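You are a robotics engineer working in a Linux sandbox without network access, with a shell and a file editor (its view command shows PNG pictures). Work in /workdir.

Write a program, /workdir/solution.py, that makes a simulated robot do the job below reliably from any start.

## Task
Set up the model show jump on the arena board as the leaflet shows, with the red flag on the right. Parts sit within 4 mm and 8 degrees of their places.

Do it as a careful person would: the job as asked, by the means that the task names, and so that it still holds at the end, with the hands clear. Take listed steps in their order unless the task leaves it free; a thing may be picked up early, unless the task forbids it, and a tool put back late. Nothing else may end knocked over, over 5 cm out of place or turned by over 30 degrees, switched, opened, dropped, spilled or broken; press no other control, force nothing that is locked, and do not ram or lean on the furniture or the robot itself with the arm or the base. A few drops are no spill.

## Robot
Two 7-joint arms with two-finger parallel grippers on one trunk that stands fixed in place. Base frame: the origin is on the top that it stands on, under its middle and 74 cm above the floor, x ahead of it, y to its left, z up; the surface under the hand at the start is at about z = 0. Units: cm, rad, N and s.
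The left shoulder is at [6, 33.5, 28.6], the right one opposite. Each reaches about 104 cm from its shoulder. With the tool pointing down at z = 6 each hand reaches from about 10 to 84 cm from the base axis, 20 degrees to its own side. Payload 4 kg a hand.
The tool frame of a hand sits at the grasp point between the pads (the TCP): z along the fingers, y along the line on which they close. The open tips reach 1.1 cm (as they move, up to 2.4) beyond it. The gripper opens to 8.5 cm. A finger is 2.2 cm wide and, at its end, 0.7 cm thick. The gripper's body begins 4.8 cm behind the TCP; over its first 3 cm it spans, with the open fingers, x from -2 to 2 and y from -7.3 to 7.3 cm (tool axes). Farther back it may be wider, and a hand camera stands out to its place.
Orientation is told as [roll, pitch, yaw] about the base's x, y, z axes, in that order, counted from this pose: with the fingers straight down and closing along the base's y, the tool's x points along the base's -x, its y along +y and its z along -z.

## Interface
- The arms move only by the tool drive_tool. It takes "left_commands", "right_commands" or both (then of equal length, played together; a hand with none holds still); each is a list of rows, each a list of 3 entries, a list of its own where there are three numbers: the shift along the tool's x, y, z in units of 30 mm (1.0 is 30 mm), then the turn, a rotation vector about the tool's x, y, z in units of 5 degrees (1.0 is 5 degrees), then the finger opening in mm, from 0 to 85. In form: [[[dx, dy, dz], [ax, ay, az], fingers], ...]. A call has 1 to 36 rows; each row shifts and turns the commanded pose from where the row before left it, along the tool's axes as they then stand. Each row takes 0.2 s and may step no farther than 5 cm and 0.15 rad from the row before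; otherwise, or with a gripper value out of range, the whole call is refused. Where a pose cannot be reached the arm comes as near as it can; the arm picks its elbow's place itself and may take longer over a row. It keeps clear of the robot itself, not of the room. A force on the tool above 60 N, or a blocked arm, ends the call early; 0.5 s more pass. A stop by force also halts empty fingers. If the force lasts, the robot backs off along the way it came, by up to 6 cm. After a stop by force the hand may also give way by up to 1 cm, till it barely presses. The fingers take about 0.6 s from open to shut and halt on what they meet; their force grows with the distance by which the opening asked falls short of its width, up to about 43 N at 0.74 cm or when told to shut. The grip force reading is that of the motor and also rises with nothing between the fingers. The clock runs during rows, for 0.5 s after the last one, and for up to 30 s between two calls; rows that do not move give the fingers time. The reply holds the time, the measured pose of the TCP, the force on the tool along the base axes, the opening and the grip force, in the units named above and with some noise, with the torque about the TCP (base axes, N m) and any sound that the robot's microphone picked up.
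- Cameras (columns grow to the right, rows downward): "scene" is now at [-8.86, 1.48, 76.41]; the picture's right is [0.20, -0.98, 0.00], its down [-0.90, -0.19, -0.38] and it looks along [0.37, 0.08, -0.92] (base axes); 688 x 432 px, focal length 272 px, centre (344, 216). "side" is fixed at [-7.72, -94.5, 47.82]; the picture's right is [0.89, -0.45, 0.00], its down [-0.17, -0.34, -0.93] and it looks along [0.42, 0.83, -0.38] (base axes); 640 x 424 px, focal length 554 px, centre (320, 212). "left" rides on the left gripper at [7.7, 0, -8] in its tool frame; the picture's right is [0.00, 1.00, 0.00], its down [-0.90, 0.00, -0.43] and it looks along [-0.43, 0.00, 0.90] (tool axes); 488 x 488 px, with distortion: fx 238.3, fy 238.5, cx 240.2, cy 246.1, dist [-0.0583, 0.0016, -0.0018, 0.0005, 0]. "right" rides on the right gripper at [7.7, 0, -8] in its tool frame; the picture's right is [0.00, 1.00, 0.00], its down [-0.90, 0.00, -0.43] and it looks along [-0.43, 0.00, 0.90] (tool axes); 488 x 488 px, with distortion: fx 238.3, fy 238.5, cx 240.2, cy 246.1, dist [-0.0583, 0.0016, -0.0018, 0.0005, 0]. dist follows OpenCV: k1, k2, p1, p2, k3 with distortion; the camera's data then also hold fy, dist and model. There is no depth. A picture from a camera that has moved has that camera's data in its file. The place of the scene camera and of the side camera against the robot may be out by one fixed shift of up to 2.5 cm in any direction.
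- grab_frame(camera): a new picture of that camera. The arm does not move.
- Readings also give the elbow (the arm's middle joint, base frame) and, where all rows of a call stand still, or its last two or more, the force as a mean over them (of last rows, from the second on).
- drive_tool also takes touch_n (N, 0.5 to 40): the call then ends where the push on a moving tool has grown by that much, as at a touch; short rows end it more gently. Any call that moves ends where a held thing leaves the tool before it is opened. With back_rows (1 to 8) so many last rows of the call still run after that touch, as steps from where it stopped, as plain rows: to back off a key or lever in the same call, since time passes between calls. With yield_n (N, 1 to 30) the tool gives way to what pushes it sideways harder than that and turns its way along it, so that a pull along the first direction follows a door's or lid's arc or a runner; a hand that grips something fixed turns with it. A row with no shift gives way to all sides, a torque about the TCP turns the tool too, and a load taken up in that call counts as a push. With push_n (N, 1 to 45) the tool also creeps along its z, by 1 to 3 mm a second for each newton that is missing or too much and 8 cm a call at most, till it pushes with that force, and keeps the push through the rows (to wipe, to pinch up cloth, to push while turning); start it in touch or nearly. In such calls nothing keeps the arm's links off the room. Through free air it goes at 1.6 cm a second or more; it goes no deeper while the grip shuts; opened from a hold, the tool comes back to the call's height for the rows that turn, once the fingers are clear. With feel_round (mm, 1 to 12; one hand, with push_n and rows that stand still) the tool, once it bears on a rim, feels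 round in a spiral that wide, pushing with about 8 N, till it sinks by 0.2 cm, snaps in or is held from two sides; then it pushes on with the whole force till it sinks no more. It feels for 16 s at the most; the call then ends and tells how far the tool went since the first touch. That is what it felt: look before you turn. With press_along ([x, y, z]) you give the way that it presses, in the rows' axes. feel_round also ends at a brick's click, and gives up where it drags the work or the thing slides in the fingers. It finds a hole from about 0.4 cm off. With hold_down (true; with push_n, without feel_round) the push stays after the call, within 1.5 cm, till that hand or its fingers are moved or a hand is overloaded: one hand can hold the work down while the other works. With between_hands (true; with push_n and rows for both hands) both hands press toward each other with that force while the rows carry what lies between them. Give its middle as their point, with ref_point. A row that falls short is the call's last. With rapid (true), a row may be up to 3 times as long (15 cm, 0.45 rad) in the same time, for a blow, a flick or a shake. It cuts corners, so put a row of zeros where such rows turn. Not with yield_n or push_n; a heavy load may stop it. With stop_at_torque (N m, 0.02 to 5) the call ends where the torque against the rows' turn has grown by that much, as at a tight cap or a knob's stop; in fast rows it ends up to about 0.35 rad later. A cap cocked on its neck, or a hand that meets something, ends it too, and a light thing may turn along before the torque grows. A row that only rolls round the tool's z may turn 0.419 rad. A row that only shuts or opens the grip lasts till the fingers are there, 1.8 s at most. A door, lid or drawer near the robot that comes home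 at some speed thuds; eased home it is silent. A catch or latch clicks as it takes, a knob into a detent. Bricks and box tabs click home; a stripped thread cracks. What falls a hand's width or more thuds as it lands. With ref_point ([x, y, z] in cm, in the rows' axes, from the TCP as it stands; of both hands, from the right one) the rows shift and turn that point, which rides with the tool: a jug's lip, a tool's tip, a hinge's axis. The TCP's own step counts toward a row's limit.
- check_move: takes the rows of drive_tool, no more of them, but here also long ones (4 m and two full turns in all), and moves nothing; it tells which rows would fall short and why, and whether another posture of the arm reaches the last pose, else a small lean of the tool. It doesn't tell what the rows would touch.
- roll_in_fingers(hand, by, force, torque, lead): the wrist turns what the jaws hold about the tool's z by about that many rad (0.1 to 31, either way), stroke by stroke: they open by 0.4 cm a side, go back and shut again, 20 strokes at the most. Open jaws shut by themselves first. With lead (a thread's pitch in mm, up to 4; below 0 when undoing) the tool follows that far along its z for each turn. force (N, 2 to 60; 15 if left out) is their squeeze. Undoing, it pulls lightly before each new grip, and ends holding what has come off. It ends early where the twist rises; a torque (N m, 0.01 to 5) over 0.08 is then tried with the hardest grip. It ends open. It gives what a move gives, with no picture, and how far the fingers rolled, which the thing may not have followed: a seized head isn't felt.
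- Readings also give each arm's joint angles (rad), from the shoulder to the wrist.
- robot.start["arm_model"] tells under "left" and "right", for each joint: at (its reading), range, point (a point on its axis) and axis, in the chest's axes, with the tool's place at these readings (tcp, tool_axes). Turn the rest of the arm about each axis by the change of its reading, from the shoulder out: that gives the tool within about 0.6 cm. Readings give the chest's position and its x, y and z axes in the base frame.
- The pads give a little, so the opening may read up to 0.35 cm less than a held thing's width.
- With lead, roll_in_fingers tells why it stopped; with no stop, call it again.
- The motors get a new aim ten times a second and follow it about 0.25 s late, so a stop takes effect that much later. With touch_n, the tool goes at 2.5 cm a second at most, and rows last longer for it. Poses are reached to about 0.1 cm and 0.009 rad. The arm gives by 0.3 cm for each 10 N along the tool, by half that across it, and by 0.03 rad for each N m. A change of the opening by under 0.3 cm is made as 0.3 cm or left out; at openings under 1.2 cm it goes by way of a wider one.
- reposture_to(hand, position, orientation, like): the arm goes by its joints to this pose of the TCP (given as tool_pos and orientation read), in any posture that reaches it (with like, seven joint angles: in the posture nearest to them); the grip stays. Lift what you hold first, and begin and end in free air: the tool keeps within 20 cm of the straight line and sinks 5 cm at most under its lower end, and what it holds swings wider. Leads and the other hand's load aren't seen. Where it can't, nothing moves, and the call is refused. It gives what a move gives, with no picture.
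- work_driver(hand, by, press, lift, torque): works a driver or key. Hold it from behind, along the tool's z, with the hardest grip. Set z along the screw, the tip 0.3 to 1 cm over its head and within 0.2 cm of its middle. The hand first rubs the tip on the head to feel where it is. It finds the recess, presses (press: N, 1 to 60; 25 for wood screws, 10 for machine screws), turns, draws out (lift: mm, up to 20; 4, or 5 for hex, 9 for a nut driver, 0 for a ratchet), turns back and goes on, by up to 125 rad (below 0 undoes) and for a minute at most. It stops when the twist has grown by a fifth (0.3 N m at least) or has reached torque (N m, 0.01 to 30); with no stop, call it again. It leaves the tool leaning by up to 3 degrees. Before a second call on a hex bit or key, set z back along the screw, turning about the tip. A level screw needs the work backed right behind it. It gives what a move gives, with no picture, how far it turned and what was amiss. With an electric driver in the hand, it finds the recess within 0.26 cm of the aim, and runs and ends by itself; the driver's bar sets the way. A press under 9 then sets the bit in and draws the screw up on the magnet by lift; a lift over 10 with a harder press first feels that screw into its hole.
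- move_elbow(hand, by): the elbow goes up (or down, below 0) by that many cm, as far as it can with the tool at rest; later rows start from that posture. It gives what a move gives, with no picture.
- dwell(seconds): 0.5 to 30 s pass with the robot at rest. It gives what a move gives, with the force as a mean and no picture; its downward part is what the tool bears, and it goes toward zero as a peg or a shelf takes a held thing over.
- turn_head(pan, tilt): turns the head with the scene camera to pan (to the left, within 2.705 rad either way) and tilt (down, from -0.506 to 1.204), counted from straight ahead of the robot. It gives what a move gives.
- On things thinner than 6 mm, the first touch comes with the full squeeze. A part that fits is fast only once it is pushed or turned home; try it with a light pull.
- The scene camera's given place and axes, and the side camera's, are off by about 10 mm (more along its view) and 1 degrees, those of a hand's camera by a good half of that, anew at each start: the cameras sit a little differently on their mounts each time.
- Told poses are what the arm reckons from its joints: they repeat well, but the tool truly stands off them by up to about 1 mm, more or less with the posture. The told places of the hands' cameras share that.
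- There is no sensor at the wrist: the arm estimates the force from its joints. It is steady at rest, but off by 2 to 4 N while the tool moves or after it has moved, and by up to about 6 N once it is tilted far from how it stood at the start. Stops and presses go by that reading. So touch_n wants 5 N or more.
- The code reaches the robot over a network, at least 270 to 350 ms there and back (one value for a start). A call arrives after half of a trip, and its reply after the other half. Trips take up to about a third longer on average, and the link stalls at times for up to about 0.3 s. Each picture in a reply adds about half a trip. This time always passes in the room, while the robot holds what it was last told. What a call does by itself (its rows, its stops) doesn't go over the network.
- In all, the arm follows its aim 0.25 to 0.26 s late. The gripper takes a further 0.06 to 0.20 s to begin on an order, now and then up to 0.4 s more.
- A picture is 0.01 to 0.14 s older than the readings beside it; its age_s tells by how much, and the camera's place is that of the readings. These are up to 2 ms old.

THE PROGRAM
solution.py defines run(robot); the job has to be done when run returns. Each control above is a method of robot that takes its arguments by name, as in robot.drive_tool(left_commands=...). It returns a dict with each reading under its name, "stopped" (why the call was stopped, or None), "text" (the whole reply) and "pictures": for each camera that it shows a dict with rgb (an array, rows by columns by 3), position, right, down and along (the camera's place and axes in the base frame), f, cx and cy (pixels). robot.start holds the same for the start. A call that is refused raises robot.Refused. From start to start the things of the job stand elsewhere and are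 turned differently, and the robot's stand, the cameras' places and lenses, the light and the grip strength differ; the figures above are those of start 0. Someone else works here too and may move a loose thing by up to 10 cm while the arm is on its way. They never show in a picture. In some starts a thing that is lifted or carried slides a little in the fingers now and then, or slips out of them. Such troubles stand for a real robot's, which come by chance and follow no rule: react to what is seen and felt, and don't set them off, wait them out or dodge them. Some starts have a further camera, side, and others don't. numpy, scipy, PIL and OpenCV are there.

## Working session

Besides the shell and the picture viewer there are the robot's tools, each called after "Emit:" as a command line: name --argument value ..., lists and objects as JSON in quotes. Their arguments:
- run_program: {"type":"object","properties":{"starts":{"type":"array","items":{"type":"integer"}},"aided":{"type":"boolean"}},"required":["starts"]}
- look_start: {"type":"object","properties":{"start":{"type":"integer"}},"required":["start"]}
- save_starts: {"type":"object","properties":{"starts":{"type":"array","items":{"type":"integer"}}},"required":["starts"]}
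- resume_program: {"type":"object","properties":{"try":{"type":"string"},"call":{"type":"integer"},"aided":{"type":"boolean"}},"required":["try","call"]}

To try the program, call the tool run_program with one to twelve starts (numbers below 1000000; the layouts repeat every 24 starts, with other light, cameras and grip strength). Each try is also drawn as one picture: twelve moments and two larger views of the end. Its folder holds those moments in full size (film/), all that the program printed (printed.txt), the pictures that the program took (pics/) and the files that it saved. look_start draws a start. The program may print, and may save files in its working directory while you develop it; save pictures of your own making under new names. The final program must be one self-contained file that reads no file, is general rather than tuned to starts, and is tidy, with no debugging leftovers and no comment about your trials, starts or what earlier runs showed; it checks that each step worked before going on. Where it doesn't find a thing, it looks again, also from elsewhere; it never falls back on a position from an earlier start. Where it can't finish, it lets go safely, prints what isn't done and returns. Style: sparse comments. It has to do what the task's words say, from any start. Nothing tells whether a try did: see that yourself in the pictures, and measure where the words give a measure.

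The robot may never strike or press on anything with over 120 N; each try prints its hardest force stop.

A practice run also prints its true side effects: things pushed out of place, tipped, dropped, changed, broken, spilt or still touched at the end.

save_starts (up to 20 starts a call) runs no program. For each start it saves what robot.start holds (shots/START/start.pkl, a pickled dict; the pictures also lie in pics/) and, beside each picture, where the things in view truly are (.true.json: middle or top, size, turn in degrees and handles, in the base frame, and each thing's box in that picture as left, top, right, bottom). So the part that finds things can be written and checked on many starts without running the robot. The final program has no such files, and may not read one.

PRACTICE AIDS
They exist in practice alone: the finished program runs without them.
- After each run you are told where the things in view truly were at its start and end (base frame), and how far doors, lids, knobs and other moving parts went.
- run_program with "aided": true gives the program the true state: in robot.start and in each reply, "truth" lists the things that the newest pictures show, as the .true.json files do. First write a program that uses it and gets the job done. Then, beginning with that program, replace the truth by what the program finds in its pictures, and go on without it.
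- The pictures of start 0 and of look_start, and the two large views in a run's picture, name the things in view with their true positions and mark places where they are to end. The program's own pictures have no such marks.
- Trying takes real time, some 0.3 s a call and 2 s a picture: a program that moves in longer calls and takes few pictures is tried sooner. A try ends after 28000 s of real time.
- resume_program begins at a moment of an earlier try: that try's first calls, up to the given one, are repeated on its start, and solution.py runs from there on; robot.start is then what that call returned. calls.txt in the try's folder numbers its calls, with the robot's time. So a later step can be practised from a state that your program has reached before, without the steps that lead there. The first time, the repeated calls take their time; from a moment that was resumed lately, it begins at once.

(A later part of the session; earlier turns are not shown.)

```bash
cd /workdir && cat src/80_world.py
```

```text
# ---------------------------------------------------------------- what is known of the bench

class Slot:
    """A part's place on the board. It begins to go in at entry above that, and is in free air at hover."""

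    def __init__(self, name, kind, at, entry, hover=None):
        self.name, self.kind, self.at, self.entry, self.hover = name, kind, at, entry, hover or entry + 3
        self.filled, self.lifts, self.T, self.cost, self.onward = False, 0, None, 0.0, None

    def covers(self, other):
        way_out = swept(other.kind.solid, line(other.at, shifted(other.at, other.hover * Z), 1))
        return way_out.gap(self.kind.solid.at(self.at), 0) < 0


def leaflet_steps():
    """The slots in the leaflet's order. The board's x is to the right as seen from the planters' side."""
    sides = {1: 'right', -1: 'left'}
    recess = BOARD_TOP - RECESS_FLOOR
    steps = [[Slot('the wall', WALL, flat(0, 0, RECESS_FLOOR), recess)],
             [Slot(f'the {sides[s]} planter', PLANTER, flat(s * PLANTER_X, PLANTER_Y, RECESS_FLOOR), recess) for s in sides]]
    steps += [[Slot(f'the {sides[s]} {size} standard', STANDARD[size], flat(s * SOCKET_X, y, SOCKET_FLOOR),
                    BOARD_TOP - SOCKET_FLOOR) for s in sides] for size, y in SOCKET_Y.items()]
    steps += [[Slot(f'the cup on the {sides[s]} {size} standard', CUP,
                    flat(s * SOCKET_X, y, SOCKET_FLOOR + SHOULDER[size], np.pi * (s > 0)), POST_TOP[size] - SHOULDER[size])
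               for size, y in SOCKET_Y.items() for s in sides]]
    steps += [[Slot(f'the {POLE[size].name}', POLE[size], flat(0, y, SOCKET_FLOOR + SHOULDER[size] + POLE_ON_CUP),
                    1.3, POST_TOP[size] - SHOULDER[size] + 1.5)] for size, y in SOCKET_Y.items()]
    top = SOCKET_FLOOR + POST_TOP['tall']
    return steps + [[Slot(f'the {FLAG[s].name}', FLAG[s], flat(s * SOCKET_X, SOCKET_Y['tall'], top - FLAG_DEPTH, np.pi * (s < 0)),
                          FLAG_DEPTH)] for s in sides]


class Thing:
    """A loose part, as last seen.

    A doubtful one wasn't recognised there lately, but still counts as an obstacle. A rough one may lie anyhow.
    One with a slot still sits in the jump and is to be lifted off.
    """

    def __init__(self, kind, T, error, view=None, lead=1.0, rough=False, slot=None):
        self.kind, self.T, self.error, self.view, self.lead, self.rough = kind, T, error, view, lead, rough
        self.doubt, self.likeness, self.slot = False, kind.shape, slot

    @property
    def solid(self):
        return self.kind.solid.at(self.T)

    @property
    def middle(self):
        return place(self.T, self.kind.middle)

    @property
    def racked(self):
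        return self.kind in STANDARD.values() and self.T[2, 2] > 0.95 and abs(self.T[2, 3] - RACK_FLOOR) < 0.3

    def stand(self):
        """The piece of the rack or of the poles' cradle that it rests in."""
        ground = flat(*self.T[:2, 3], 0, heading(self.T))
        if self.racked:
            return [box(5.4, 5.4, (0, 1.7)).at(ground)]
        if self.kind in POLE.values() and abs(self.T[2, 3] - 0.6 - CRADLE_FLOOR) < 0.3:
            return [join([box(17, 6.6, (0, 0.5))] + [box((x, x + 1.6), 5.2, (0, 2.2)) for x in (-8.5, 6.9)]).at(ground)]
        return []


def sighting_error(view, point):
    sight = point - view.eye
    return view.slop + 1.2 * (sight @ sight) / max(-sight[2], 0.4 * np.linalg.norm(sight)) / view.f[0]


def refind(view, thing, blocks, slack, fallen):
    """A part's pose and lead if it shows within about slack of where it was."""
    kind, T = thing.kind, thing.T
    steps = np.array([0, 1, -1, 2, -2]) * max(slack, 0.5)
    moves = np.array(list(itertools.product(steps, steps, steps / max(kind.radius, 2.5))))
    tried, merits = climb(view, kind, turned(T[None], thing.middle[None], moves)[0], 3, (0.7, 0.35, 0.2, 0.1))
    poses = [T] + list(tried[merits >= merits.max() - 0.2 * abs(merits.max())])
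    T, edges, lead = best_fit(view, kind, poses, blocks, 0.5, fallen, thing)
    if edges > 0.45 and looks_right(view, kind, T, 0.25, edges):
        return T, lead
    T, edges = settle(view, kind, thing.T, blocks, 0.3)
    return (T, thing.lead) if edges > 0.52 and not (thing.doubt or unlike(kind, T, thing.T, 0.4)) else (None, 0)


class World:
    def __init__(self):
        self.board = self.house = self.leaflet = None
        self.steps = leaflet_steps()
        self.slots = [s for step in self.steps for s in step]
        self.loose, self.stands, self.emptied, self.fallen, self.lost = [], [], [], set(), {}
        self.unseen = bench_grid(5)

    def placed(self, but=()):
        return [s.kind.solid.at(self.board @ s.at) for s in self.slots if s.filled and s not in but]

    def things(self, but=()):
        stands = self.stands + [stand for t in self.loose for stand in t.stand()]
        return join([BOARD.solid.at(self.board)] + self.placed(but) + stands + [t.solid for t in self.loose if t not in but])

    def fixtures(self, margin):
        solids = [TRUNK.grown(0.7)]
        if self.house is not None:
            solids.append(box(400, (-5 - margin, 40), (0, 200)).at(self.house))
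        if self.leaflet is not None:
            solids.append(LEAFLET.solid.at(self.leaflet).grown(margin))
        return join(solids)

    def on_bench(self, p):
        near = (np.linalg.norm(p, axis=-1) < 90) & (np.linalg.norm(p, axis=-1) > 4) & (p[..., 0] > -30)
        if self.house is None or self.leaflet is None:
            return near
        along = place(inv(self.house), p) - (inv(self.house) @ self.leaflet)[0, 3] * X
        x, y, _ = np.moveaxis(place(inv(self.leaflet), p), -1, 0)
        return near & (along[..., 1] < -3) & (np.abs(along[..., 0]) < 78) & ((np.abs(x) > 21) | (y < 0))

    def levels(self, p):
        beyond = (np.abs(place(inv(self.board), p)[:2]) - BOARD.solid.h[0, :2]).max()
        return [0.0] * bool(beyond > -2) + [BOARD_TOP] * bool(beyond < 1)

    def grounded(self, kind, T, eye):
        """A pose slid along its sight line onto the bench or the board, if it nearly rests there."""
        middle = place(T, kind.middle)
        off = min((level - lowest(kind.solid.at(T)) for level in self.levels(middle)), key=abs)
        return T if kind.levels or abs(off) > 0.35 else shifted(T, (middle - eye) * off / (middle - eye)[2])

    def lacking(self):
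        return [kind for kind in KIT if sum(t.kind is kind and not t.doubt for t in self.loose) < self.wanted(kind)]

    def wanted(self, kind):
        return sum(s.kind is kind and not s.filled for s in self.slots)

    def prepare(self, view, known=None):
        """Judges a picture's colours, and which pixels the robot and the known solids leave clear."""
        view.colours = colour_maps(view, None if self.board is None else BOARD.solid.at(self.board))
        covers = [view.robot] + [solid.grown(0.3) for solid in known or []]
        if known is not None and self.leaflet is not None:
            covers.append(LEAFLET.solid.first().at(self.leaflet).grown(0.7))
        view.clear = ~silhouette(view, join(covers))

    def see_room(self, view):
        """Finds the house wall and the leaflet before it; once both are known, only refines them."""
        self.prepare(view)
        house = find_house(view, None if self.leaflet is None else self.house)
        leaflet = None if house is None else find_leaflet(view, house, view.robot, self.leaflet)
        if leaflet is not None or self.house is None:
            self.house, self.leaflet = house, leaflet

    def landmarks(self, focus):
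        """The board with what stands on it; its edges thin out away from a point."""
        parts = [(BOARD, np.eye(4))] + [(s.kind, s.at) for s in self.slots if s.filled]
        solid = join([kind.solid.at(at) for kind, at in parts])
        points, tangents, shares = [], [], []
        for kind, at in parts:
            points.append(place(at, kind.shape.points))
            tangents.append(kind.shape.tangents @ at[:3, :3].T)
            others = [k.solid.at(T).grown(0.2) for k, T in parts[1:] if T is not at]
            free = ~join(others).holds(points[-1]) if others else np.ones(len(points[-1]))
            inner = (np.abs(points[-1][:, :2]) < BOARD.solid.h[0, :2] - 0.1).all(1)
            shares.append(free * np.where(inner & (kind is BOARD), 1.5, 0.4))
        points, tangents, shares = (np.concatenate(a) for a in (points, tangents, shares))
        keep = thinned(shares * (0.3 + 1 / (1 + ((points - focus) ** 2).sum(1) / 30)))
        return SimpleNamespace(shape=Edges(solid, points[keep], tangents[keep]), middle=BOARD.middle, radius=BOARD.radius)

    def see_board(self, view, focus, anew=False):
        """The board's pose as a picture shows it, most truly near a point of it; None if it doesn't show there."""
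        marks, blocks = self.landmarks(focus), join([view.robot] + [t.solid for t in self.loose])
        shifts = 0.15 * np.array(list(itertools.product(range(-8, 9), range(-8, 9), [0])))
        moved = sweep(view, marks.shape, self.board, blocks, self.board @ pose(focus), shifts, Z, 0.05)
        fits = [settle(view, marks, T, blocks, 0.3) for T in (self.board, moved)]
        if anew and max(score for _, score in fits) < 0.5:
            T = find_board(view, blocks, 0.1, self.board)
            fits += [] if T is None else [settle(view, marks, T, blocks, 0.3)]
        T, score = max(fits, key=lambda fit: fit[1] + 0.07 * (fit is fits[0]))
        if score > (0.36 if T is fits[0][0] else 0.5) and edge_count(view, marks.shape, T, blocks) >= 15:
            self.board = flat(*T[:2, 3], 0, heading(T))
            return T

    def observe(self, view):
        """Follows the known parts in a picture and spots the lacking ones."""
        self.prepare(view, self.placed())
        points = self.unseen
        seen = (colour_at(view, points, None) & colour_at(view, points + 3 * Z, None) & (view.slop < 0.5)
                & view.inside(view.project(points), 30) & (np.linalg.norm(points - view.eye, axis=1) < 48))
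        self.unseen = points[~seen]
        for thing in sorted(self.loose, key=lambda t: np.linalg.norm(t.middle - view.eye)):
            self.track(view, thing)
        blocks = join([view.robot] + self.placed() + [t.solid for t in self.loose if not t.doubt])
        for kind, T, lead in spot_parts(view, self.lacking(), self.levels, self.on_bench, blocks, self.fallen):
            T = self.grounded(kind, T, view.eye)
            self.add(Thing(kind, T, sighting_error(view, T[:3, 3]), view, lead, kind in self.fallen))
        for old in [t for t in self.loose if t.doubt]:
            if sum(t.kind is old.kind and not t.doubt and t.error < 0.35 for t in self.loose) >= self.wanted(old.kind):
                self.remove(old)
        if any(kind in STANDARD.values() for kind in self.lacking()):  # in the rack, one can hide behind another
            for thing in [t for t in self.loose if t.kind in STANDARD.values()]:
                self.reopen(points[seen], thing.T[:3, 3], 6)
        self.square_up()

    def square_up(self):
        """Standards in the rack stand square to its row, which tells their turn better than their own edges do."""
        racked = [t for t in self.loose if t.racked and not t.doubt]
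        row = np.array(self.emptied + [t.T[:2, 3] for t in racked if t.error < 0.5])
        if len(row) > 1:
            _, (length, width), ((x, y), _) = np.linalg.svd(row - row.mean(0))
            for thing in racked if length > 3.5 and width < 0.8 else []:
                off = (np.arctan2(y, x) - heading(thing.T) + np.pi / 4) % (np.pi / 2) - np.pi / 4
                thing.T = thing.T @ flat(0, 0, 0, off if abs(off) < rad(14) else 0)

    def track(self, view, thing):
        kind, error = thing.kind, sighting_error(view, thing.middle)
        (whole,), (clear,), _ = agreement(view, kind, thing.T)
        if clear > max(0.3 * whole, 30) and error < max(1.3 * thing.error, 0.35):
            blocks = join([view.robot] + self.placed() + [t.solid for t in self.loose if t is not thing and not t.doubt])
            T, lead = refind(view, thing, blocks, thing.error + error, kind in self.fallen)
            if T is not None:
                if error < 1.3 * thing.error or unlike(kind, T, thing.T, 2 * error + 0.3):
                    thing.T, thing.error, thing.view = self.grounded(kind, T, view.eye), error * (whole / clear) ** 0.5, view
                thing.doubt, thing.lead = False, lead
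            elif clear > 0.6 * whole:
                self.mistrust(thing)
                place_ = silhouette(view, thing.solid) & view.clear
                if place_.any() and view.colours[place_, COLOURS.index('wood')].mean() > 0.85:
                    self.remove(thing)
        if not thing.doubt:
            view.clear &= ~silhouette(view, thing.solid.grown(0.25 + (thing.view is not view) * error))

    def mistrust(self, thing):
        if not thing.doubt:
            thing.doubt = True
            self.lose(thing.kind, thing.middle)
            if self.fallen:
                self.fallen.add(thing.kind)

    def reopen(self, points, near, radius):
        """Those of some points on the bench that lie near another have to be looked at again."""
        self.unseen = np.unique(np.vstack([self.unseen, points[np.linalg.norm(points - near, axis=1) < radius]]), axis=0)

    def lose(self, kind, point, radius=16):
        self.lost[kind] = point * [1, 1, 0]
        self.reopen(bench_grid(5), self.lost[kind], radius)

    def add(self, new):
        """Takes in a newly spotted part, in place of doubtful ones that it accounts for."""
        for old in [t for t in self.loose if t.doubt and t.kind is new.kind and t.solid.gap(new.solid, 0) < 0]:
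            self.remove(old)
        self.loose.append(new)

    def remove(self, thing):
        if thing.slot:
            thing.slot.filled, thing.slot.lifts = False, thing.slot.lifts + 1
        else:
            self.loose.remove(thing)
            if thing.error < 0.5:
                self.stands += thing.stand()
                self.emptied += [thing.T[:2, 3]] * bool(thing.racked)

    def see_slot(self, view, board, place_):
        """Whether a picture shows a part in its slot; None if it doesn't show enough."""
        kind, T = place_.kind, board @ place_.at
        others = join([view.robot] + [s.kind.solid.at(board @ s.at) for s in self.slots if s.filled and s is not place_])
        blocks = others + BOARD.solid.at(board)
        if edge_count(view, kind.shape, T, blocks) < 25:
            return None
        found, score = settle(view, kind, T, blocks, 0.3, 0.01)
        if kind is PLANTER:
            poses = [found] + [settle(view, kind, F, blocks, 0.3, 0.01)[0] for F in rivals(kind, found, True)]
            costs = misfits(view, kind, poses, ~silhouette(view, others.grown(0.1)))
            score *= costs[0] < costs.min() + 0.3
        share = colour_share(view, kind, found, blocks)
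        if score < 0.45 or share < 0.14 or apart(found, T) > 0.35 or angle(found, T) > rad(7):
            return False
        return True if share > (0.6 if kind in POLE.values() else 0.27) else None


def pads_of(arm):
    return pose((tip_reach(arm.width) - 1.0) * Z)


def gripper(arm):
    return (finger_solid(arm.width) + PALM).grown(0.15).at(arm.tool)


def fit_hold(view, arm, hold, shapes, blocks):
    """The held part's pose in the tool's frame near a guess, and how well the shapes fit; it stays between the pads."""
    def held(x):
        return pads_of(arm) @ nudge(x) @ inv(pads_of(arm)) @ hold

    fit = fit_edges([(view, shape, blocks) for shape in shapes], lambda x: [inv(view.T) @ arm.tool @ held(x)] * len(shapes),
                    [0.08, 0.12, 0.08, 0.005, 0.012, 0.005], [4, 3, 2, 1.5, 1.5])
    return held(fit.x), 0.75 * fit.score[0] + 0.25 * fit.score[-1]


def likeness(view, kind, T, blocks):
    """The edges that a picture shows on a part, in its own frame, with no direction outweighing the others."""
    solid, eye = kind.shape.solid.grown(0.07), place(inv(T), view.eye)
    J = view.contrast()
    v, u = np.nonzero(silhouette(view, solid.at(T)) & (J[..., 0] + J[..., 2] > 0.65))
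    xx, xy, yy = J[v, u].T
    turn = np.arctan2(2 * xy, xx - yy) / 2
    uv, normal = np.column_stack([u, v]), np.column_stack([np.cos(turn), np.sin(turn)])
    off, strength = edges_across(view, uv, normal, 1.5)
    keep = (np.abs(off) < 0.55) & (strength > 8) & view.inside(uv, 6)
    if not keep.any():
        return kind.shape
    uv, along = (uv + off[:, None] * normal)[keep], normal[keep, ::-1] * [1, -1]
    ways = view.rays(uv) @ T[:3, :3]
    hit, points, _ = solid.cast(eye, ways)
    hit[hit] = ~blocks.grown(0.08).hides(view.eye, place(T, points[hit]))
    bins = np.rint(turn[keep][hit] / rad(45)).astype(int) % 4
    hit[hit] = thinned(60 / np.bincount(bins, minlength=4)[bins])
    return Edges(kind.shape.solid, points[hit], unit(view.rays(uv + along) @ T[:3, :3] - ways)[hit])


def learn_hold(view, arm, thing, hold, others, needed):
    """A held part's pose near a guess, if its bare shape fits as well as needed; notes its likeness in this light."""
    blocks = gripper(arm) + others
    guesses = [shifted(hold, y * Y) for y in (0, 0.1, -0.1)]
    if thing.kind.radius > 4:
        slides = 0.12 * np.array(list(itertools.product(range(-3, 4), [0], range(-3, 4))))
        leaning = sweep(view, thing.kind.shape, arm.tool @ hold, blocks, arm.tool @ pads_of(arm), slides, Y, 0.3)
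        guesses.append(inv(arm.tool) @ leaning)
    fits = [fit_hold(view, arm, guess, [thing.kind.shape], blocks) for guess in guesses]
    hold, score = max(fits, key=lambda fit: fit[1] + 0.1 * (fit is fits[0]))
    if score > needed:
        thing.likeness = likeness(view, thing.kind, arm.tool @ hold, blocks)
        return hold


def see_load(view, arm, things):
    """The held part's pose in the tool's frame, and how well its likeness fits.

    It may have sagged; any other slide or turn needs much better evidence.
    """
    shapes, blocks = [arm.load.likeness, arm.load.kind.shape], gripper(arm) + things
    best = fit_hold(view, arm, arm.hold, shapes, blocks)
    start = arm.tool @ shifted(arm.hold, (best[0] - arm.hold)[1, 3] * Y)
    sags = np.outer(np.arange(-0.8, 2.5, 0.06), unit(-arm.tool[2, :3] * [1, 0, 1]))
    slides = 0.12 * np.array(list(itertools.product(range(-10, 11), [0], range(-6, 17))))
    for shifts, turn, margin in ((sags, 0, 0.05), (slides, 0.35, 0.17)):
        T = sweep(view, shapes[0], start, blocks, arm.tool @ pads_of(arm), shifts, Y, turn)
        moved = fit_hold(view, arm, inv(arm.tool) @ T, shapes, blocks)
        best = moved if moved[1] > best[1] + margin else best
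    return best
```

```bash
cd /workdir && export OMP_NUM_THREADS=1 && python sm.py 043_start1404 | cut -c1-220 | tail -40; cat src/dev_hook.py; cat src/dev_drop.py
```

```text
== 043_start1404
41/124s wall r w2.2 t24> 1.7 looks10 g0.70 g0.72 g0.70 g0.70/195 [0.17 0.03] | low 0.64 
65/178s planter r w6.0 t0> -0.4 g0.54 g0.56 g0.52/237 [0.08 0.04] | low 0.70 
91/233s planter l w6.0 t24> 1.5 g0.69 g0.68 g0.66/231 [0.54 0.10] [0.13 0.05] | low 0.67 
113/283s short standard l w1.4 t0> -0.5 [0.17 0.06] | low 0.75 
130/320s short standard l w1.4 t0> -0.2 [0.06 0.04] | low 0.98 
147/358s tall standard l w1.4 t0> -0.5 g0.96 g0.96 g0.95 g0.96/176 [0.06 0.03] | low 0.77 
169/406s tall standard l w1.4 t0> -0.1 g0.99 g0.99 g0.99 g0.99/166 [0.08 0.03] | low 0.84 
186/447s cup l w4.29 t0> -0.5 g0.73 g0.73 g0.56/165 | low 1.00 
    192/467s Trying again: the cup slipped out of the fingers.
      203/494s ('cup', '[ 14.11 -28.77   1.46] y139.4 t0.0', 'up -1.00', [0.92, 0.9, 0.75], 'lead 0.16') (2.9s)
      207/512s ('cup', '[ 14.1  -28.77   1.47] y139.4 t0.0', 'up -1.00', [0.92, 0.92, 0.76, 0.68], 'lead 0.28') (3.8s)
      209/519s ('cup', '[ 14.1  -28.77   1.48] y139.3 t0.0', 'up -1.00', [0.93, 0.92, 0.76, 0.67, 0.48], 'lead 0.30') (4.8s)
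211/528s cup r w4.29 t0> -0.5 g0.64 g0.61 g0.65/172 [-0.01 0.02] | low 0.64 
228/567s cup r w2.18 t0> 0.0 g0.59 g0.53 g0.59/181 [-0.05 0.03] | low 0.53 
245/606s cup r w4.29 t0> 0.3 g0.71 g0.72 g0.71/186 [-0.06 0.04] | low 0.50 
268/715s cup r w2.18 t53>STAGE 12.3 g0.58 g0.61 g0.60/139 | low 0.73 
      286/770s ('cup', '[ 30.68 -30.66   3.24] y123.7 t90.0', 'up 0.00', [0.91, 0.88, 0.64], 'lead 0.16') (3.0s)
      288/776s ('cup', '[ 30.69 -30.65   3.22] y148.5 t90.0', 'up 0.00', [0.91, 0.93, 0.64, 0.91], 'lead 0.28') (3.9s)
      290/787s ('cup', '[ 29.65 -29.57   3.18] y-48.3 t86.2', 'up 0.07', [0.71, 0.73, 0.66, 0.88, 0.76], 'lead 0.04') (5.0s)
299/829s cup r w2.18 t53>STAGE 6.2 looks4 g0.38 g0.38 g0.37/106 | low 0.68 
314/867s cup r w4.29 t0> -0.3 g0.44 g0.44 g0.47/159 [-0.06 0.06] | low 0.47 
333/919s red pole l w1.2 t12> 1.0 g0.94 g0.93 g0.94 g0.94/240 [0.82 0.01] [0.82 0.17] [0.82 0.03] [0.82 0.10] | low 0.65 MOVED 0.07 3.2
    357/975s Trying again: the red pole has slid too far in the fingers.
    357/975s Trying again: there is no spot to put the red pole down.
    357/975s Trying again: there is no spot to put the red pole down.
    357/975s Trying again: there is no spot to put the red pole down.
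    357/975s Trying again: there is no spot to put the red pole down.
    357/975s Trying again: there is no spot to put the red pole down.
    357/975s Trying again: there is no spot to put the red pole down.
    357/975s Trying again: there is no spot to put the red pole down.
    357/975s Stopping: there is no spot to put the red pole down.
    362/992s Not done: the red pole, the blue pole, the red flag, the white flag.
    362/992s sim 992 s, real 2079 s, 114 pictures


# ---- development only: records every picture with the program's state, and logs the calls
import pickle, sys, time, traceback
np.set_printoptions(precision=3, suppress=True, linewidth=200)
LOG, SNAP = open('log.txt', 'w'), open('snaps.pkl', 'wb')
STATE = SimpleNamespace(job=None, clock=0.0, calls=0, pics=0, reply=None)
MAX_CLOCK = 2600
def note(*a):
    print('%d/%.0fs' % (STATE.calls, STATE.clock), *a, file=LOG, flush=True)
def brief(T):
    return '%s y%.1f t%.1f' % (T[:3, 3].round(2), np.degrees(heading(T)), np.degrees(np.arccos(min(1, abs(T[2, 2])))))
def snapshot(job):
    w = job.world
    return dict(board=w.board, house=w.house, leaflet=w.leaflet, stands=[(s.c, s.R, s.h) for s in w.stands], unseen=w.unseen,
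                loose=[(t.kind.name, t.T, t.error, t.doubt) for t in w.loose], leads=[t.lead for t in w.loose], rough=[t.rough for t in w.loose], filled=[s.name for s in w.slots if s.filled],
                fallen=[k.name for k in w.fallen], scene_mount=job.scene_mount, margin=job.margin, busy=job.busy and job.busy.name,
                arms={a.name: dict(tool=a.tool, aim=a.aim, q=a.q, width=a.width, opening=a.opening, mount=a.mount, hold=a.hold,
                                   load=a.load and a.load.kind.name) for a in job.arms})
class Recorder:
    def __init__(s, robot):
        s.robot, s.start, s.Refused = robot, robot.start, robot.Refused
    def __getattr__(s, name):
        def call(**kw):
            try:
                r = getattr(s.robot, name)(**kw)
            except s.Refused as e:
                note(name, 'REFUSED', e); raise
            if r.get('clock', 0) > MAX_CLOCK: raise SystemExit('dev cap')
            STATE.calls += 1; STATE.clock = r.get('clock', STATE.clock)
            where = [f.name for f in traceback.extract_stack()[-9:-1] if f.name not in ('call', 'drive', 'look', 'wrapped', 'run', 'build', 'plain_run')]
            if name == 'grab_frame':
                pic = dict(r['pictures'][kw['camera']]); pic['rgb'] = cv2.imencode('.png', pic['rgb'])[1]
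                pickle.dump(dict(snapshot(STATE.job), where=where, cam=kw['camera'], pic=pic, truth=r.get('truth'), call=STATE.calls), SNAP); SNAP.flush()
                note('PIC', STATE.pics, kw['camera'], '>'.join(where[-3:])); STATE.pics += 1
            elif name != 'turn_head':
                h = kw.get('hand') or ('left' if 'left_commands' in kw else 'right')
                T = pose(r[h + '_tool_pos'], Rotation.from_euler('xyz', r[h + '_orientation']).as_matrix() @ DOWN)
                a = STATE.job.arms[h == 'right']
                extra = r['text'] if 'feel_round' in kw or (r['stopped'] and 'as much as was asked' not in r['stopped']) or 'short' in r['text'] or 'sound' in r['text'] else ''
                note('   ', name[:5], h[0], '>'.join(where[-2:]), len(kw.get(h + '_commands', [])), brief(T), 'err', (T - a.aim)[:3, 3].round(2), '%.2f' % np.degrees(angle(T, a.aim)),
                     'w', r[h + '_grip_width'], 'F', r[h + '_contact_force'], 'q', np.round(r[h + '_joint angles'], 1), 'TOUCH' if r['stopped'] else '', ' | '.join(l for l in extra.split('\n') if not l.startswith(('left_', 'right_', 'chest', 'head', 'clock')))[:700])
            return r
        return call
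def logged(owner, name, tell):
    f = owner[name] if isinstance(owner, dict) else getattr(owner, name)
    def wrapped(*a, **k):
        t = time.process_time(); r = f(*a, **k)
        note(name, tell(r, *a), '(%.1fs)' % (time.process_time() - t)); return r
    owner.__setitem__(name, wrapped) if isinstance(owner, dict) else setattr(owner, name, wrapped)
logged(Job, 'push_clear', lambda r, j, t: (r, t.kind.name, brief(t.T)))
logged(Job, 'choose', lambda p, *a: p and (p.thing.kind.name, brief(p.thing.T), p.arm.name, 'w', p.grasp.width, brief(p.grasp.tool), getattr(p.goal, 'name', 'STAGE'), 'cost %.1f' % p.cost))
logged(World, 'observe', lambda r, w, v: ('lack', [k.name for k in w.lacking()], [(t.kind.name, brief(t.T), float(round(t.error, 2)), 'DOUBT' if t.doubt else float(round(t.lead, 2))) for t in w.loose if t.view is v or t.doubt]))
logged(World, 'see_board', lambda T, *a: None if T is None else brief(T))
logged(World, 'see_slot', lambda r, w, v, b, s: (s.name, r))
logged(Job, 'standing_off', lambda r, *a: 'above %.2f beside %.2f' % r)
logged(Job, 'sight_slot', lambda T, j, p: (brief(T), 'off', (place(p.arm.tool @ p.arm.hold, (0, 0, 0)) - place(T @ p.arm.hold, (0, 0, 0))).round(2).tolist()))
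logged(globals(), 'see_load', lambda r, v, arm, *a: ('score %.2f' % r[1], 'moved', (r[0] - arm.hold)[:3, 3].round(2).tolist(), np.degrees(rotvec(r[0][:3, :3] @ arm.hold[:3, :3].T)).round(1).tolist()))
logged(globals(), 'fit_mount', lambda r, *a: (r[0][:3, 3], np.degrees(rotvec(r[0][:3, :3])), brief(r[1])))
logged(globals(), 'find_board', lambda T, *a: None if T is None else brief(T))
logged(globals(), 'triangulate', lambda r, views, k, *a: (k.name, brief(r[0]), 'up %.2f' % r[0][2, 2], np.round(r[1].astype(float), 2).tolist(), 'lead %.2f' % r[2]))
logged(globals(), 'likeness', lambda r, *a: len(r.points))
plain_fit_hold = fit_hold
def fit_hold(view, arm, hold, shapes, blocks):
    r = plain_fit_hold(view, arm, hold, shapes, blocks)
    if len(shapes) == 1: note('grip fit %.2f' % r[1], 'moved', (r[0] - hold)[:3, 3].round(2), np.degrees(rotvec(r[0][:3, :3] @ hold[:3, :3].T)).round(1))
    return r
plain_init, plain_run, plain_print = Job.__init__, run, print
def init(self, robot):
    STATE.job = self; plain_init(self, robot)
Job.__init__ = init
def print(*a, **k):
    if not k: plain_print('%d/%.0fs' % (STATE.calls, STATE.clock), *a, file=LOG, flush=True)
    plain_print(*a, **k)
def run(robot):
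    t = time.time()
    pickle.dump({k: v for k, v in robot.start.items() if k != 'pictures'}, SNAP)
    plain_run(Recorder(robot))
    print('sim %.0f s, real %.0f s, %d pictures' % (STATE.clock, time.time() - t, STATE.pics))


# ---- development only: lets parts fall over the board, to practise picking them up again
MAX_CLOCK = 3600
DROP = SimpleNamespace(rng=np.random.default_rng(int(time.time())), done={}, p={'cup': 0.3, 'red flag': 0.9, 'white flag': 0.9}, most=2)
plain_call = Arm.call
def call(self, control, may_stop=False, **kw):
    key = self.name + '_commands'
    name = self.load and self.load.kind.name
    frames = [f.name for f in traceback.extract_stack()]
    if name in DROP.p and key in kw and 'travel' in frames and 'fit_in' in frames and name not in DROP.done and len(DROP.done) < DROP.most:
        T, over = self.tool, []
        for n, (d, a, _) in enumerate(kw[key][:28]):
            T = T @ pose(np.array(d) * 3, spin(np.array(a) * rad(5)))
            x, y, _ = place(inv(STATE.job.world.board), place(T, 1.5 * Z))
            if abs(x) < 15 and abs(y) < 8 and n < len(kw[key]) - 2: over.append(n + 1)
        if over and DROP.rng.random() < DROP.p[name]:
            DROP.done[name] = 1
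            n = int(DROP.rng.choice(over)); rows = kw[key][:n]; still = [[0, 0, 0], [0, 0, 0]]
            rows += [still + [rows[0][2]]] + [still + [min(85, rows[0][2] + 16)]] * 4 + [still + [rows[0][2]]] * 3
            note('DROP', name, 'row', n, 'of', len(kw[key]))
            kw[key] = rows
    return plain_call(self, control, may_stop, **kw)
Arm.call = call
```

```bash
cd /workdir && grep -v "repos\|PIC\|observe" runs/043_start1404/log.txt | cut -c1-220 | tail -90
```

```text
319/880s     drive r <module>>take 8 [ 38.09 -22.21   8.45] y0.5 t0.2 err [ 0.03 -0.01  0.03] 0.09 w 4.32 F [-0.5, -1.5, -0.4] q [ 0.3  0.4 -0.   2.2  0.   0.5 -0.3]  
320/888s     drive r bring>travel 35 [30.78 14.44 18.13] y179.8 t0.4 err [-0.1   0.01 -0.05] 0.25 w 4.32 F [-0.6, -2.0, 1.1] q [ 0.7  0.8 -0.7  1.4  0.5  1.2  1.7]  
321/888s see_load ('score 0.50', 'moved', [-0.03, 0.08, 0.02], [0.0, 0.0, -0.0]) (0.2s)
321/888s see_board [30.84  2.03  0.  ] y-90.3 t0.0 (0.3s)
321/888s sight_slot ('[30.84 14.4  10.5 ] y179.8 t0.3', 'off', [-0.06, 0.04, 7.63]) (0.5s)
322/891s     drive r fit_in>poise 5 [30.79 14.37 16.01] y179.8 t0.4 err [-0.05 -0.03 -0.09] 0.13 w 4.32 F [-0.4, 0.1, 2.2] q [ 0.7  0.8 -0.7  1.4  0.5  1.2  1.7]  
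323/891s see_load ('score 0.53', 'moved', [-0.04, 0.03, 0.01], [0.0, -0.3, -0.0]) (0.2s)
323/891s see_board [30.83  2.05  0.05] y-90.3 t0.1 (0.3s)
323/891s sight_slot ('[30.8  14.38 10.58] y179.8 t0.0', 'off', [0.01, -0.01, 5.43]) (0.5s)
324/898s     drive r seat>lower 33 [30.85 14.42 10.45] y179.8 t0.4 err [0.03 0.02 0.86] 0.09 w 4.32 F [0.0, -1.2, 2.3] q [ 0.7  0.8 -0.7  1.5  0.6  1.   1.6] TOUCH 
325/898s see_load ('score 0.47', 'moved', [-0.04, -0.03, 0.0], [-0.0, -0.1, 0.0]) (0.2s)
325/898s see_board [30.87  2.03  0.01] y-90.3 t0.0 (0.2s)
325/898s sight_slot ('[30.82 14.4  10.52] y179.8 t0.1', 'off', [0.06, 0.02, -0.07]) (0.4s)
325/898s standing_off above -0.06 beside 0.06 (0.0s)
326/900s     drive r let_go>move 1 [30.86 14.42 10.45] y179.8 t0.4 err [ 0.01  0.   -0.05] 0.06 w 4.32 F [-0.1, -1.1, 1.7] q [ 0.7  0.8 -0.7  1.5  0.6  1.   1.6]  
327/902s     drive r let_go>set_fingers 3 [30.85 14.42 10.45] y179.8 t0.4 err [-0.    0.   -0.04] 0.04 w 5.13 F [-0.1, -1.1, 1.4] q [ 0.7  0.8 -0.7  1.5  0.6  1.   1.6]  
328/904s     drive r fit_in>let_go 7 [30.81 14.37 19.04] y179.8 t0.4 err [ 0.01 -0.05  0.07] 0.03 w 5.13 F [-0.3, -1.8, -0.6] q [ 0.7  0.7 -0.7  1.3  0.5  1.2  1.7]  
329/904s see_board [30.86  2.04 -0.01] y-90.3 t0.0 (0.4s)
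329/904s see_slot ('the cup on the left short standard', True) (0.1s)
329/904s choose ('red pole', '[29.35 39.37  1.78] y-105.7 t0.0', 'left', 'w', 1.2, '[29.44 39.7   3.41] y74.3 t12.0', 'the red pole', 'cost 2.2') (0.3s)
330/913s     drive r park>travel 36 [ 13.25 -63.34  46.9 ] y-59.1 t4.0 err [ 0.05 -0.01  0.16] 0.19 w 5.13 F [0.0, -0.5, -0.1] q [-0.8  0.   0.5  1.3  0.1  1.8  0.3]  
331/915s     drive r park>travel 7 [  1.58 -58.6   50.08] y-99.9 t0.3 err [0.08 0.02 0.08] 0.32 w 5.13 F [1.3, -0.7, 1.4] q [-1.  -0.1  0.6  1.3  0.1  1.9 -0.1]  
332/919s     drive l approach>travel 15 [29.92 41.36 11.68] y74.4 t12.2 err [-0.   -0.04 -0.05] 0.24 w 5.05 F [-1.2, 2.9, 0.4] q [-0.4  0.3  0.2  2.3 -0.3  0.7 -0.5]  
333/919s choose ('red pole', '[29.48 39.34  1.8 ] y-105.8 t0.0', 'left', 'w', 1.2, '[29.57 39.67  3.43] y74.2 t12.0', 'the red pole', 'cost 1.0') (0.2s)
334/922s     drive l <module>>take 3 [30.06 41.33 11.69] y74.0 t12.2 err [ 0.01 -0.05 -0.05] 0.28 w 2.73 F [-0.3, 0.7, -1.0] q [-0.4  0.3  0.2  2.3 -0.3  0.7 -0.5]  
335/927s     drive l take>move 19 [29.59 39.64  3.34] y74.0 t12.2 err [ 0.02 -0.03 -0.09] 0.32 w 2.73 F [-0.3, 1.5, -0.1] q [-0.4  0.6  0.1  2.4 -0.5  0.4 -0.3]  
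336/928s     drive l take>set_fingers 3 [29.59 39.65  3.35] y74.0 t12.2 err [ 0.01 -0.01 -0.05] 0.20 w 1.16 F [-0.1, 1.5, 0.1] q [-0.4  0.6  0.1  2.4 -0.5  0.4 -0.3]  
337/928s grip fit 0.94 moved [-0.01  0.04 -0.06] [-0.   0.1 -0. ]
337/928s grip fit 0.93 moved [-0.01 -0.06 -0.06] [-0.   0.1 -0. ]
337/928s grip fit 0.94 moved [-0.01  0.14 -0.06] [-0.   0.1 -0. ]
337/928s grip fit 0.94 moved [-0.01  0.04 -0.06] [-0.   0.1 -0. ]
337/928s likeness 240 (0.0s)
338/931s     drive l <module>>take 8 [29.79 40.51  9.2 ] y74.0 t12.2 err [-0.02  0.05 -0.1 ] 0.14 w 1.16 F [-1.0, 1.0, -0.8] q [-0.4  0.4  0.2  2.3 -0.4  0.6 -0.5]  
339/938s     drive l bring>travel 26 [30.87  2.37 16.54] y89.8 t12.4 err [ 0.05  0.01 -0.15] 0.16 w 1.16 F [0.4, 2.0, 0.6] q [ 0.6  0.3 -0.2  2.  -0.1  0.6 -2.2]  
340/938s see_load ('score 0.72', 'moved', [-0.01, -0.01, -0.04], [0.0, -0.1, 0.1]) (0.7s)
340/938s see_board [30.9   2.11  0.03] y-90.0 t0.1 (0.2s)
340/938s sight_slot ('[30.87  2.4  10.48] y90.1 t12.1', 'off', [-0.0, -0.04, 6.06]) (0.9s)
341/942s     drive l fit_in>poise 8 [30.9   2.35 12.54] y89.8 t11.9 err [ 0.03 -0.05 -0.14] 0.37 w 1.16 F [0.2, 1.4, 0.3] q [ 0.6  0.4 -0.2  2.1 -0.1  0.5 -2.3]  
342/942s see_load ('score 0.69', 'moved', [0.04, -0.01, 0.01], [-0.0, 0.0, -0.0]) (0.7s)
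342/942s see_board [30.88  2.11  0.05] y-90.1 t0.1 (0.1s)
342/942s sight_slot ('[30.85  2.38 10.51] y90.0 t12.2', 'off', [0.04, -0.02, 2.03]) (0.9s)
343/946s     drive l seat>lower 24 [30.86  2.42 11.14] y90.2 t12.3 err [0.03 0.   1.6 ] 0.08 w 1.16 F [-1.0, 1.1, 1.7] q [ 0.6  0.4 -0.2  2.1 -0.1  0.5 -2.3] TOUCH 
344/946s see_load ('score 0.71', 'moved', [-0.04, 0.03, -0.05], [-0.0, 2.8, -0.0]) (0.7s)
344/946s see_board [30.9   2.13  0.06] y-90.1 t0.0 (0.1s)
344/946s sight_slot ('[30.85  2.51 10.45] y89.9 t15.0', 'off', [0.01, -0.03, 0.67]) (0.9s)
344/946s standing_off above 0.82 beside 0.01 (0.0s)
345/950s     drive l fit_in>poise 7 [30.88  2.53 12.61] y90.2 t15.0 err [ 0.03  0.02 -0.04] 0.39 w 1.16 F [-1.4, 2.4, 0.0] q [ 0.5  0.4 -0.3  2.1 -0.2  0.5 -2.2]  
346/950s see_load ('score 0.68', 'moved', [0.04, -0.03, 0.01], [0.0, 0.3, 0.0]) (0.7s)
346/950s see_board [30.87  2.16  0.05] y-90.2 t0.0 (0.1s)
346/950s sight_slot ('[30.86  2.51 10.46] y90.0 t15.4', 'off', [0.03, 0.02, 2.15]) (0.9s)
347/955s     drive l seat>lower 25 [30.81  2.53 11.09] y89.7 t15.4 err [-0.03  0.03  1.67] 0.11 w 1.16 F [-1.5, 1.5, 1.0] q [ 0.5  0.4 -0.3  2.2 -0.2  0.4 -2.1] TOUCH 
348/955s see_load ('score 0.67', 'moved', [-0.03, 0.01, -0.03], [-0.0, 3.1, -0.0]) (0.7s)
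348/955s see_board [30.87  2.02  0.05] y-90.3 t0.0 (0.1s)
348/955s sight_slot ('[30.84  2.47 10.4 ] y89.8 t18.5', 'off', [-0.04, 0.13, 0.67]) (0.9s)
348/955s standing_off above 0.82 beside 0.17 (0.0s)
349/959s     drive l fit_in>poise 7 [30.86  2.36 12.64] y89.7 t18.3 err [ 0.02 -0.11  0.04] 0.24 w 1.16 F [-1.3, 1.5, -0.9] q [ 0.4  0.4 -0.4  2.2 -0.3  0.4 -2.1]  
350/959s see_load ('score 0.65', 'moved', [-0.01, 0.0, -0.02], [0.0, -0.1, 0.1]) (0.7s)
350/959s see_board [30.87  2.03  0.04] y-90.2 t0.0 (0.1s)
350/959s sight_slot ('[30.84  2.48 10.37] y89.9 t18.4', 'off', [0.02, -0.12, 2.27]) (0.9s)
351/964s     drive l seat>lower 24 [30.88  2.46 11.01] y90.2 t18.7 err [ 0.05 -0.06  1.73] 0.20 w 1.16 F [-0.2, 1.3, 1.2] q [ 0.4  0.4 -0.4  2.2 -0.3  0.3 -2. ] TOUCH 
352/964s see_load ('score 0.66', 'moved', [-0.03, -0.02, -0.01], [-0.0, 3.2, -0.0]) (0.7s)
352/964s see_board [30.86  2.02  0.04] y-90.3 t0.0 (0.1s)
352/964s sight_slot ('[30.86  2.57 10.31] y89.9 t21.7', 'off', [0.03, -0.04, 0.67]) (0.8s)
352/964s standing_off above 0.82 beside 0.03 (0.0s)
353/967s     drive l fit_in>poise 7 [30.79  2.55 12.47] y89.8 t21.5 err [-0.07 -0.02 -0.04] 0.22 w 1.16 F [-1.4, 1.3, 0.3] q [ 0.3  0.4 -0.5  2.2 -0.4  0.3 -1.9]  
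354/967s see_load ('score 0.69', 'moved', [0.01, 0.04, -0.04], [0.0, -0.0, 0.0]) (0.7s)
354/967s see_board [30.88  2.    0.02] y-90.2 t0.1 (0.1s)
354/967s sight_slot ('[30.83  2.53 10.26] y89.9 t21.6', 'off', [-0.04, 0.03, 2.21]) (0.9s)
355/972s     drive l seat>lower 25 [30.89  2.55 10.9 ] y90.1 t21.9 err [-0.02 -0.03  1.62] 0.30 w 1.16 F [-0.1, 0.4, -0.9] q [ 0.3  0.4 -0.5  2.2 -0.4  0.3 -1.9] TOUCH 
356/972s see_load ('score 0.65', 'moved', [-0.0, -0.0, -0.07], [0.0, 3.2, 0.1]) (0.7s)
356/972s see_board [30.87  2.01  0.06] y-90.3 t0.0 (0.1s)
356/972s sight_slot ('[30.82  2.58 10.2 ] y90.0 t24.9', 'off', [0.08, 0.03, 0.67]) (0.9s)
356/972s standing_off above 0.82 beside 0.10 (0.0s)
357/975s     drive l poise>move 5 [30.96  2.55 13.07] y90.1 t21.9 err [ 0.07  0.   -0.01] 0.21 w 1.16 F [-1.6, 0.9, -1.5] q [ 0.3  0.4 -0.5  2.2 -0.4  0.3 -1.9]  
357/975s Trying again: the red pole has slid too far in the fingers.
357/975s Trying again: there is no spot to put the red pole down.
357/975s Trying again: there is no spot to put the red pole down.
357/975s Trying again: there is no spot to put the red pole down.
357/975s Trying again: there is no spot to put the red pole down.
357/975s Trying again: there is no spot to put the red pole down.
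357/975s Trying again: there is no spot to put the red pole down.
357/975s Trying again: there is no spot to put the red pole down.
357/975s Stopping: there is no spot to put the red pole down.
358/981s     drive l withdraw>move 35 [30.89  2.54 10.91] y90.1 t22.0 err [-0.02 -0.01  8.25] 0.22 w 1.16 F [-1.5, 0.5, 0.9] q [ 0.3  0.4 -0.5  2.2 -0.4  0.3 -1.9] TOUCH 
359/982s     drive l let_go>move 1 [30.89  2.54 10.91] y90.1 t22.0 err [ 0.    0.   -0.05] 0.15 w 1.16 F [-1.6, 0.5, 0.3] q [ 0.3  0.4 -0.5  2.2 -0.4  0.3 -1.9]  
360/984s     drive l let_go>set_fingers 3 [30.89  2.53 10.92] y90.1 t21.5 err [ 0.   -0.01 -0.03] 0.43 w 1.97 F [-1.4, 0.7, 0.5] q [ 0.3  0.4 -0.4  2.2 -0.4  0.3 -1.9]  
361/986s     drive l withdraw>let_go 7 [30.89  5.67 18.84] y90.1 t21.5 err [ 0.03 -0.02  0.01] 0.32 w 1.97 F [-0.3, 1.2, -1.3] q [ 0.2  0.2 -0.4  2.2 -0.4  0.6 -1.9]  
362/992s     drive l park>travel 25 [ 1.77 58.61 50.14] y99.9 t0.1 err [0.27 0.01 0.14] 0.15 w 1.97 F [-1.2, 2.2, -0.1] q [-1.  -0.1  0.6  1.3  0.1  1.9 -0.1]  
362/992s Not done: the red pole, the blue pole, the red flag, the white flag.
362/992s sim 992 s, real 2079 s, 114 pictures
```

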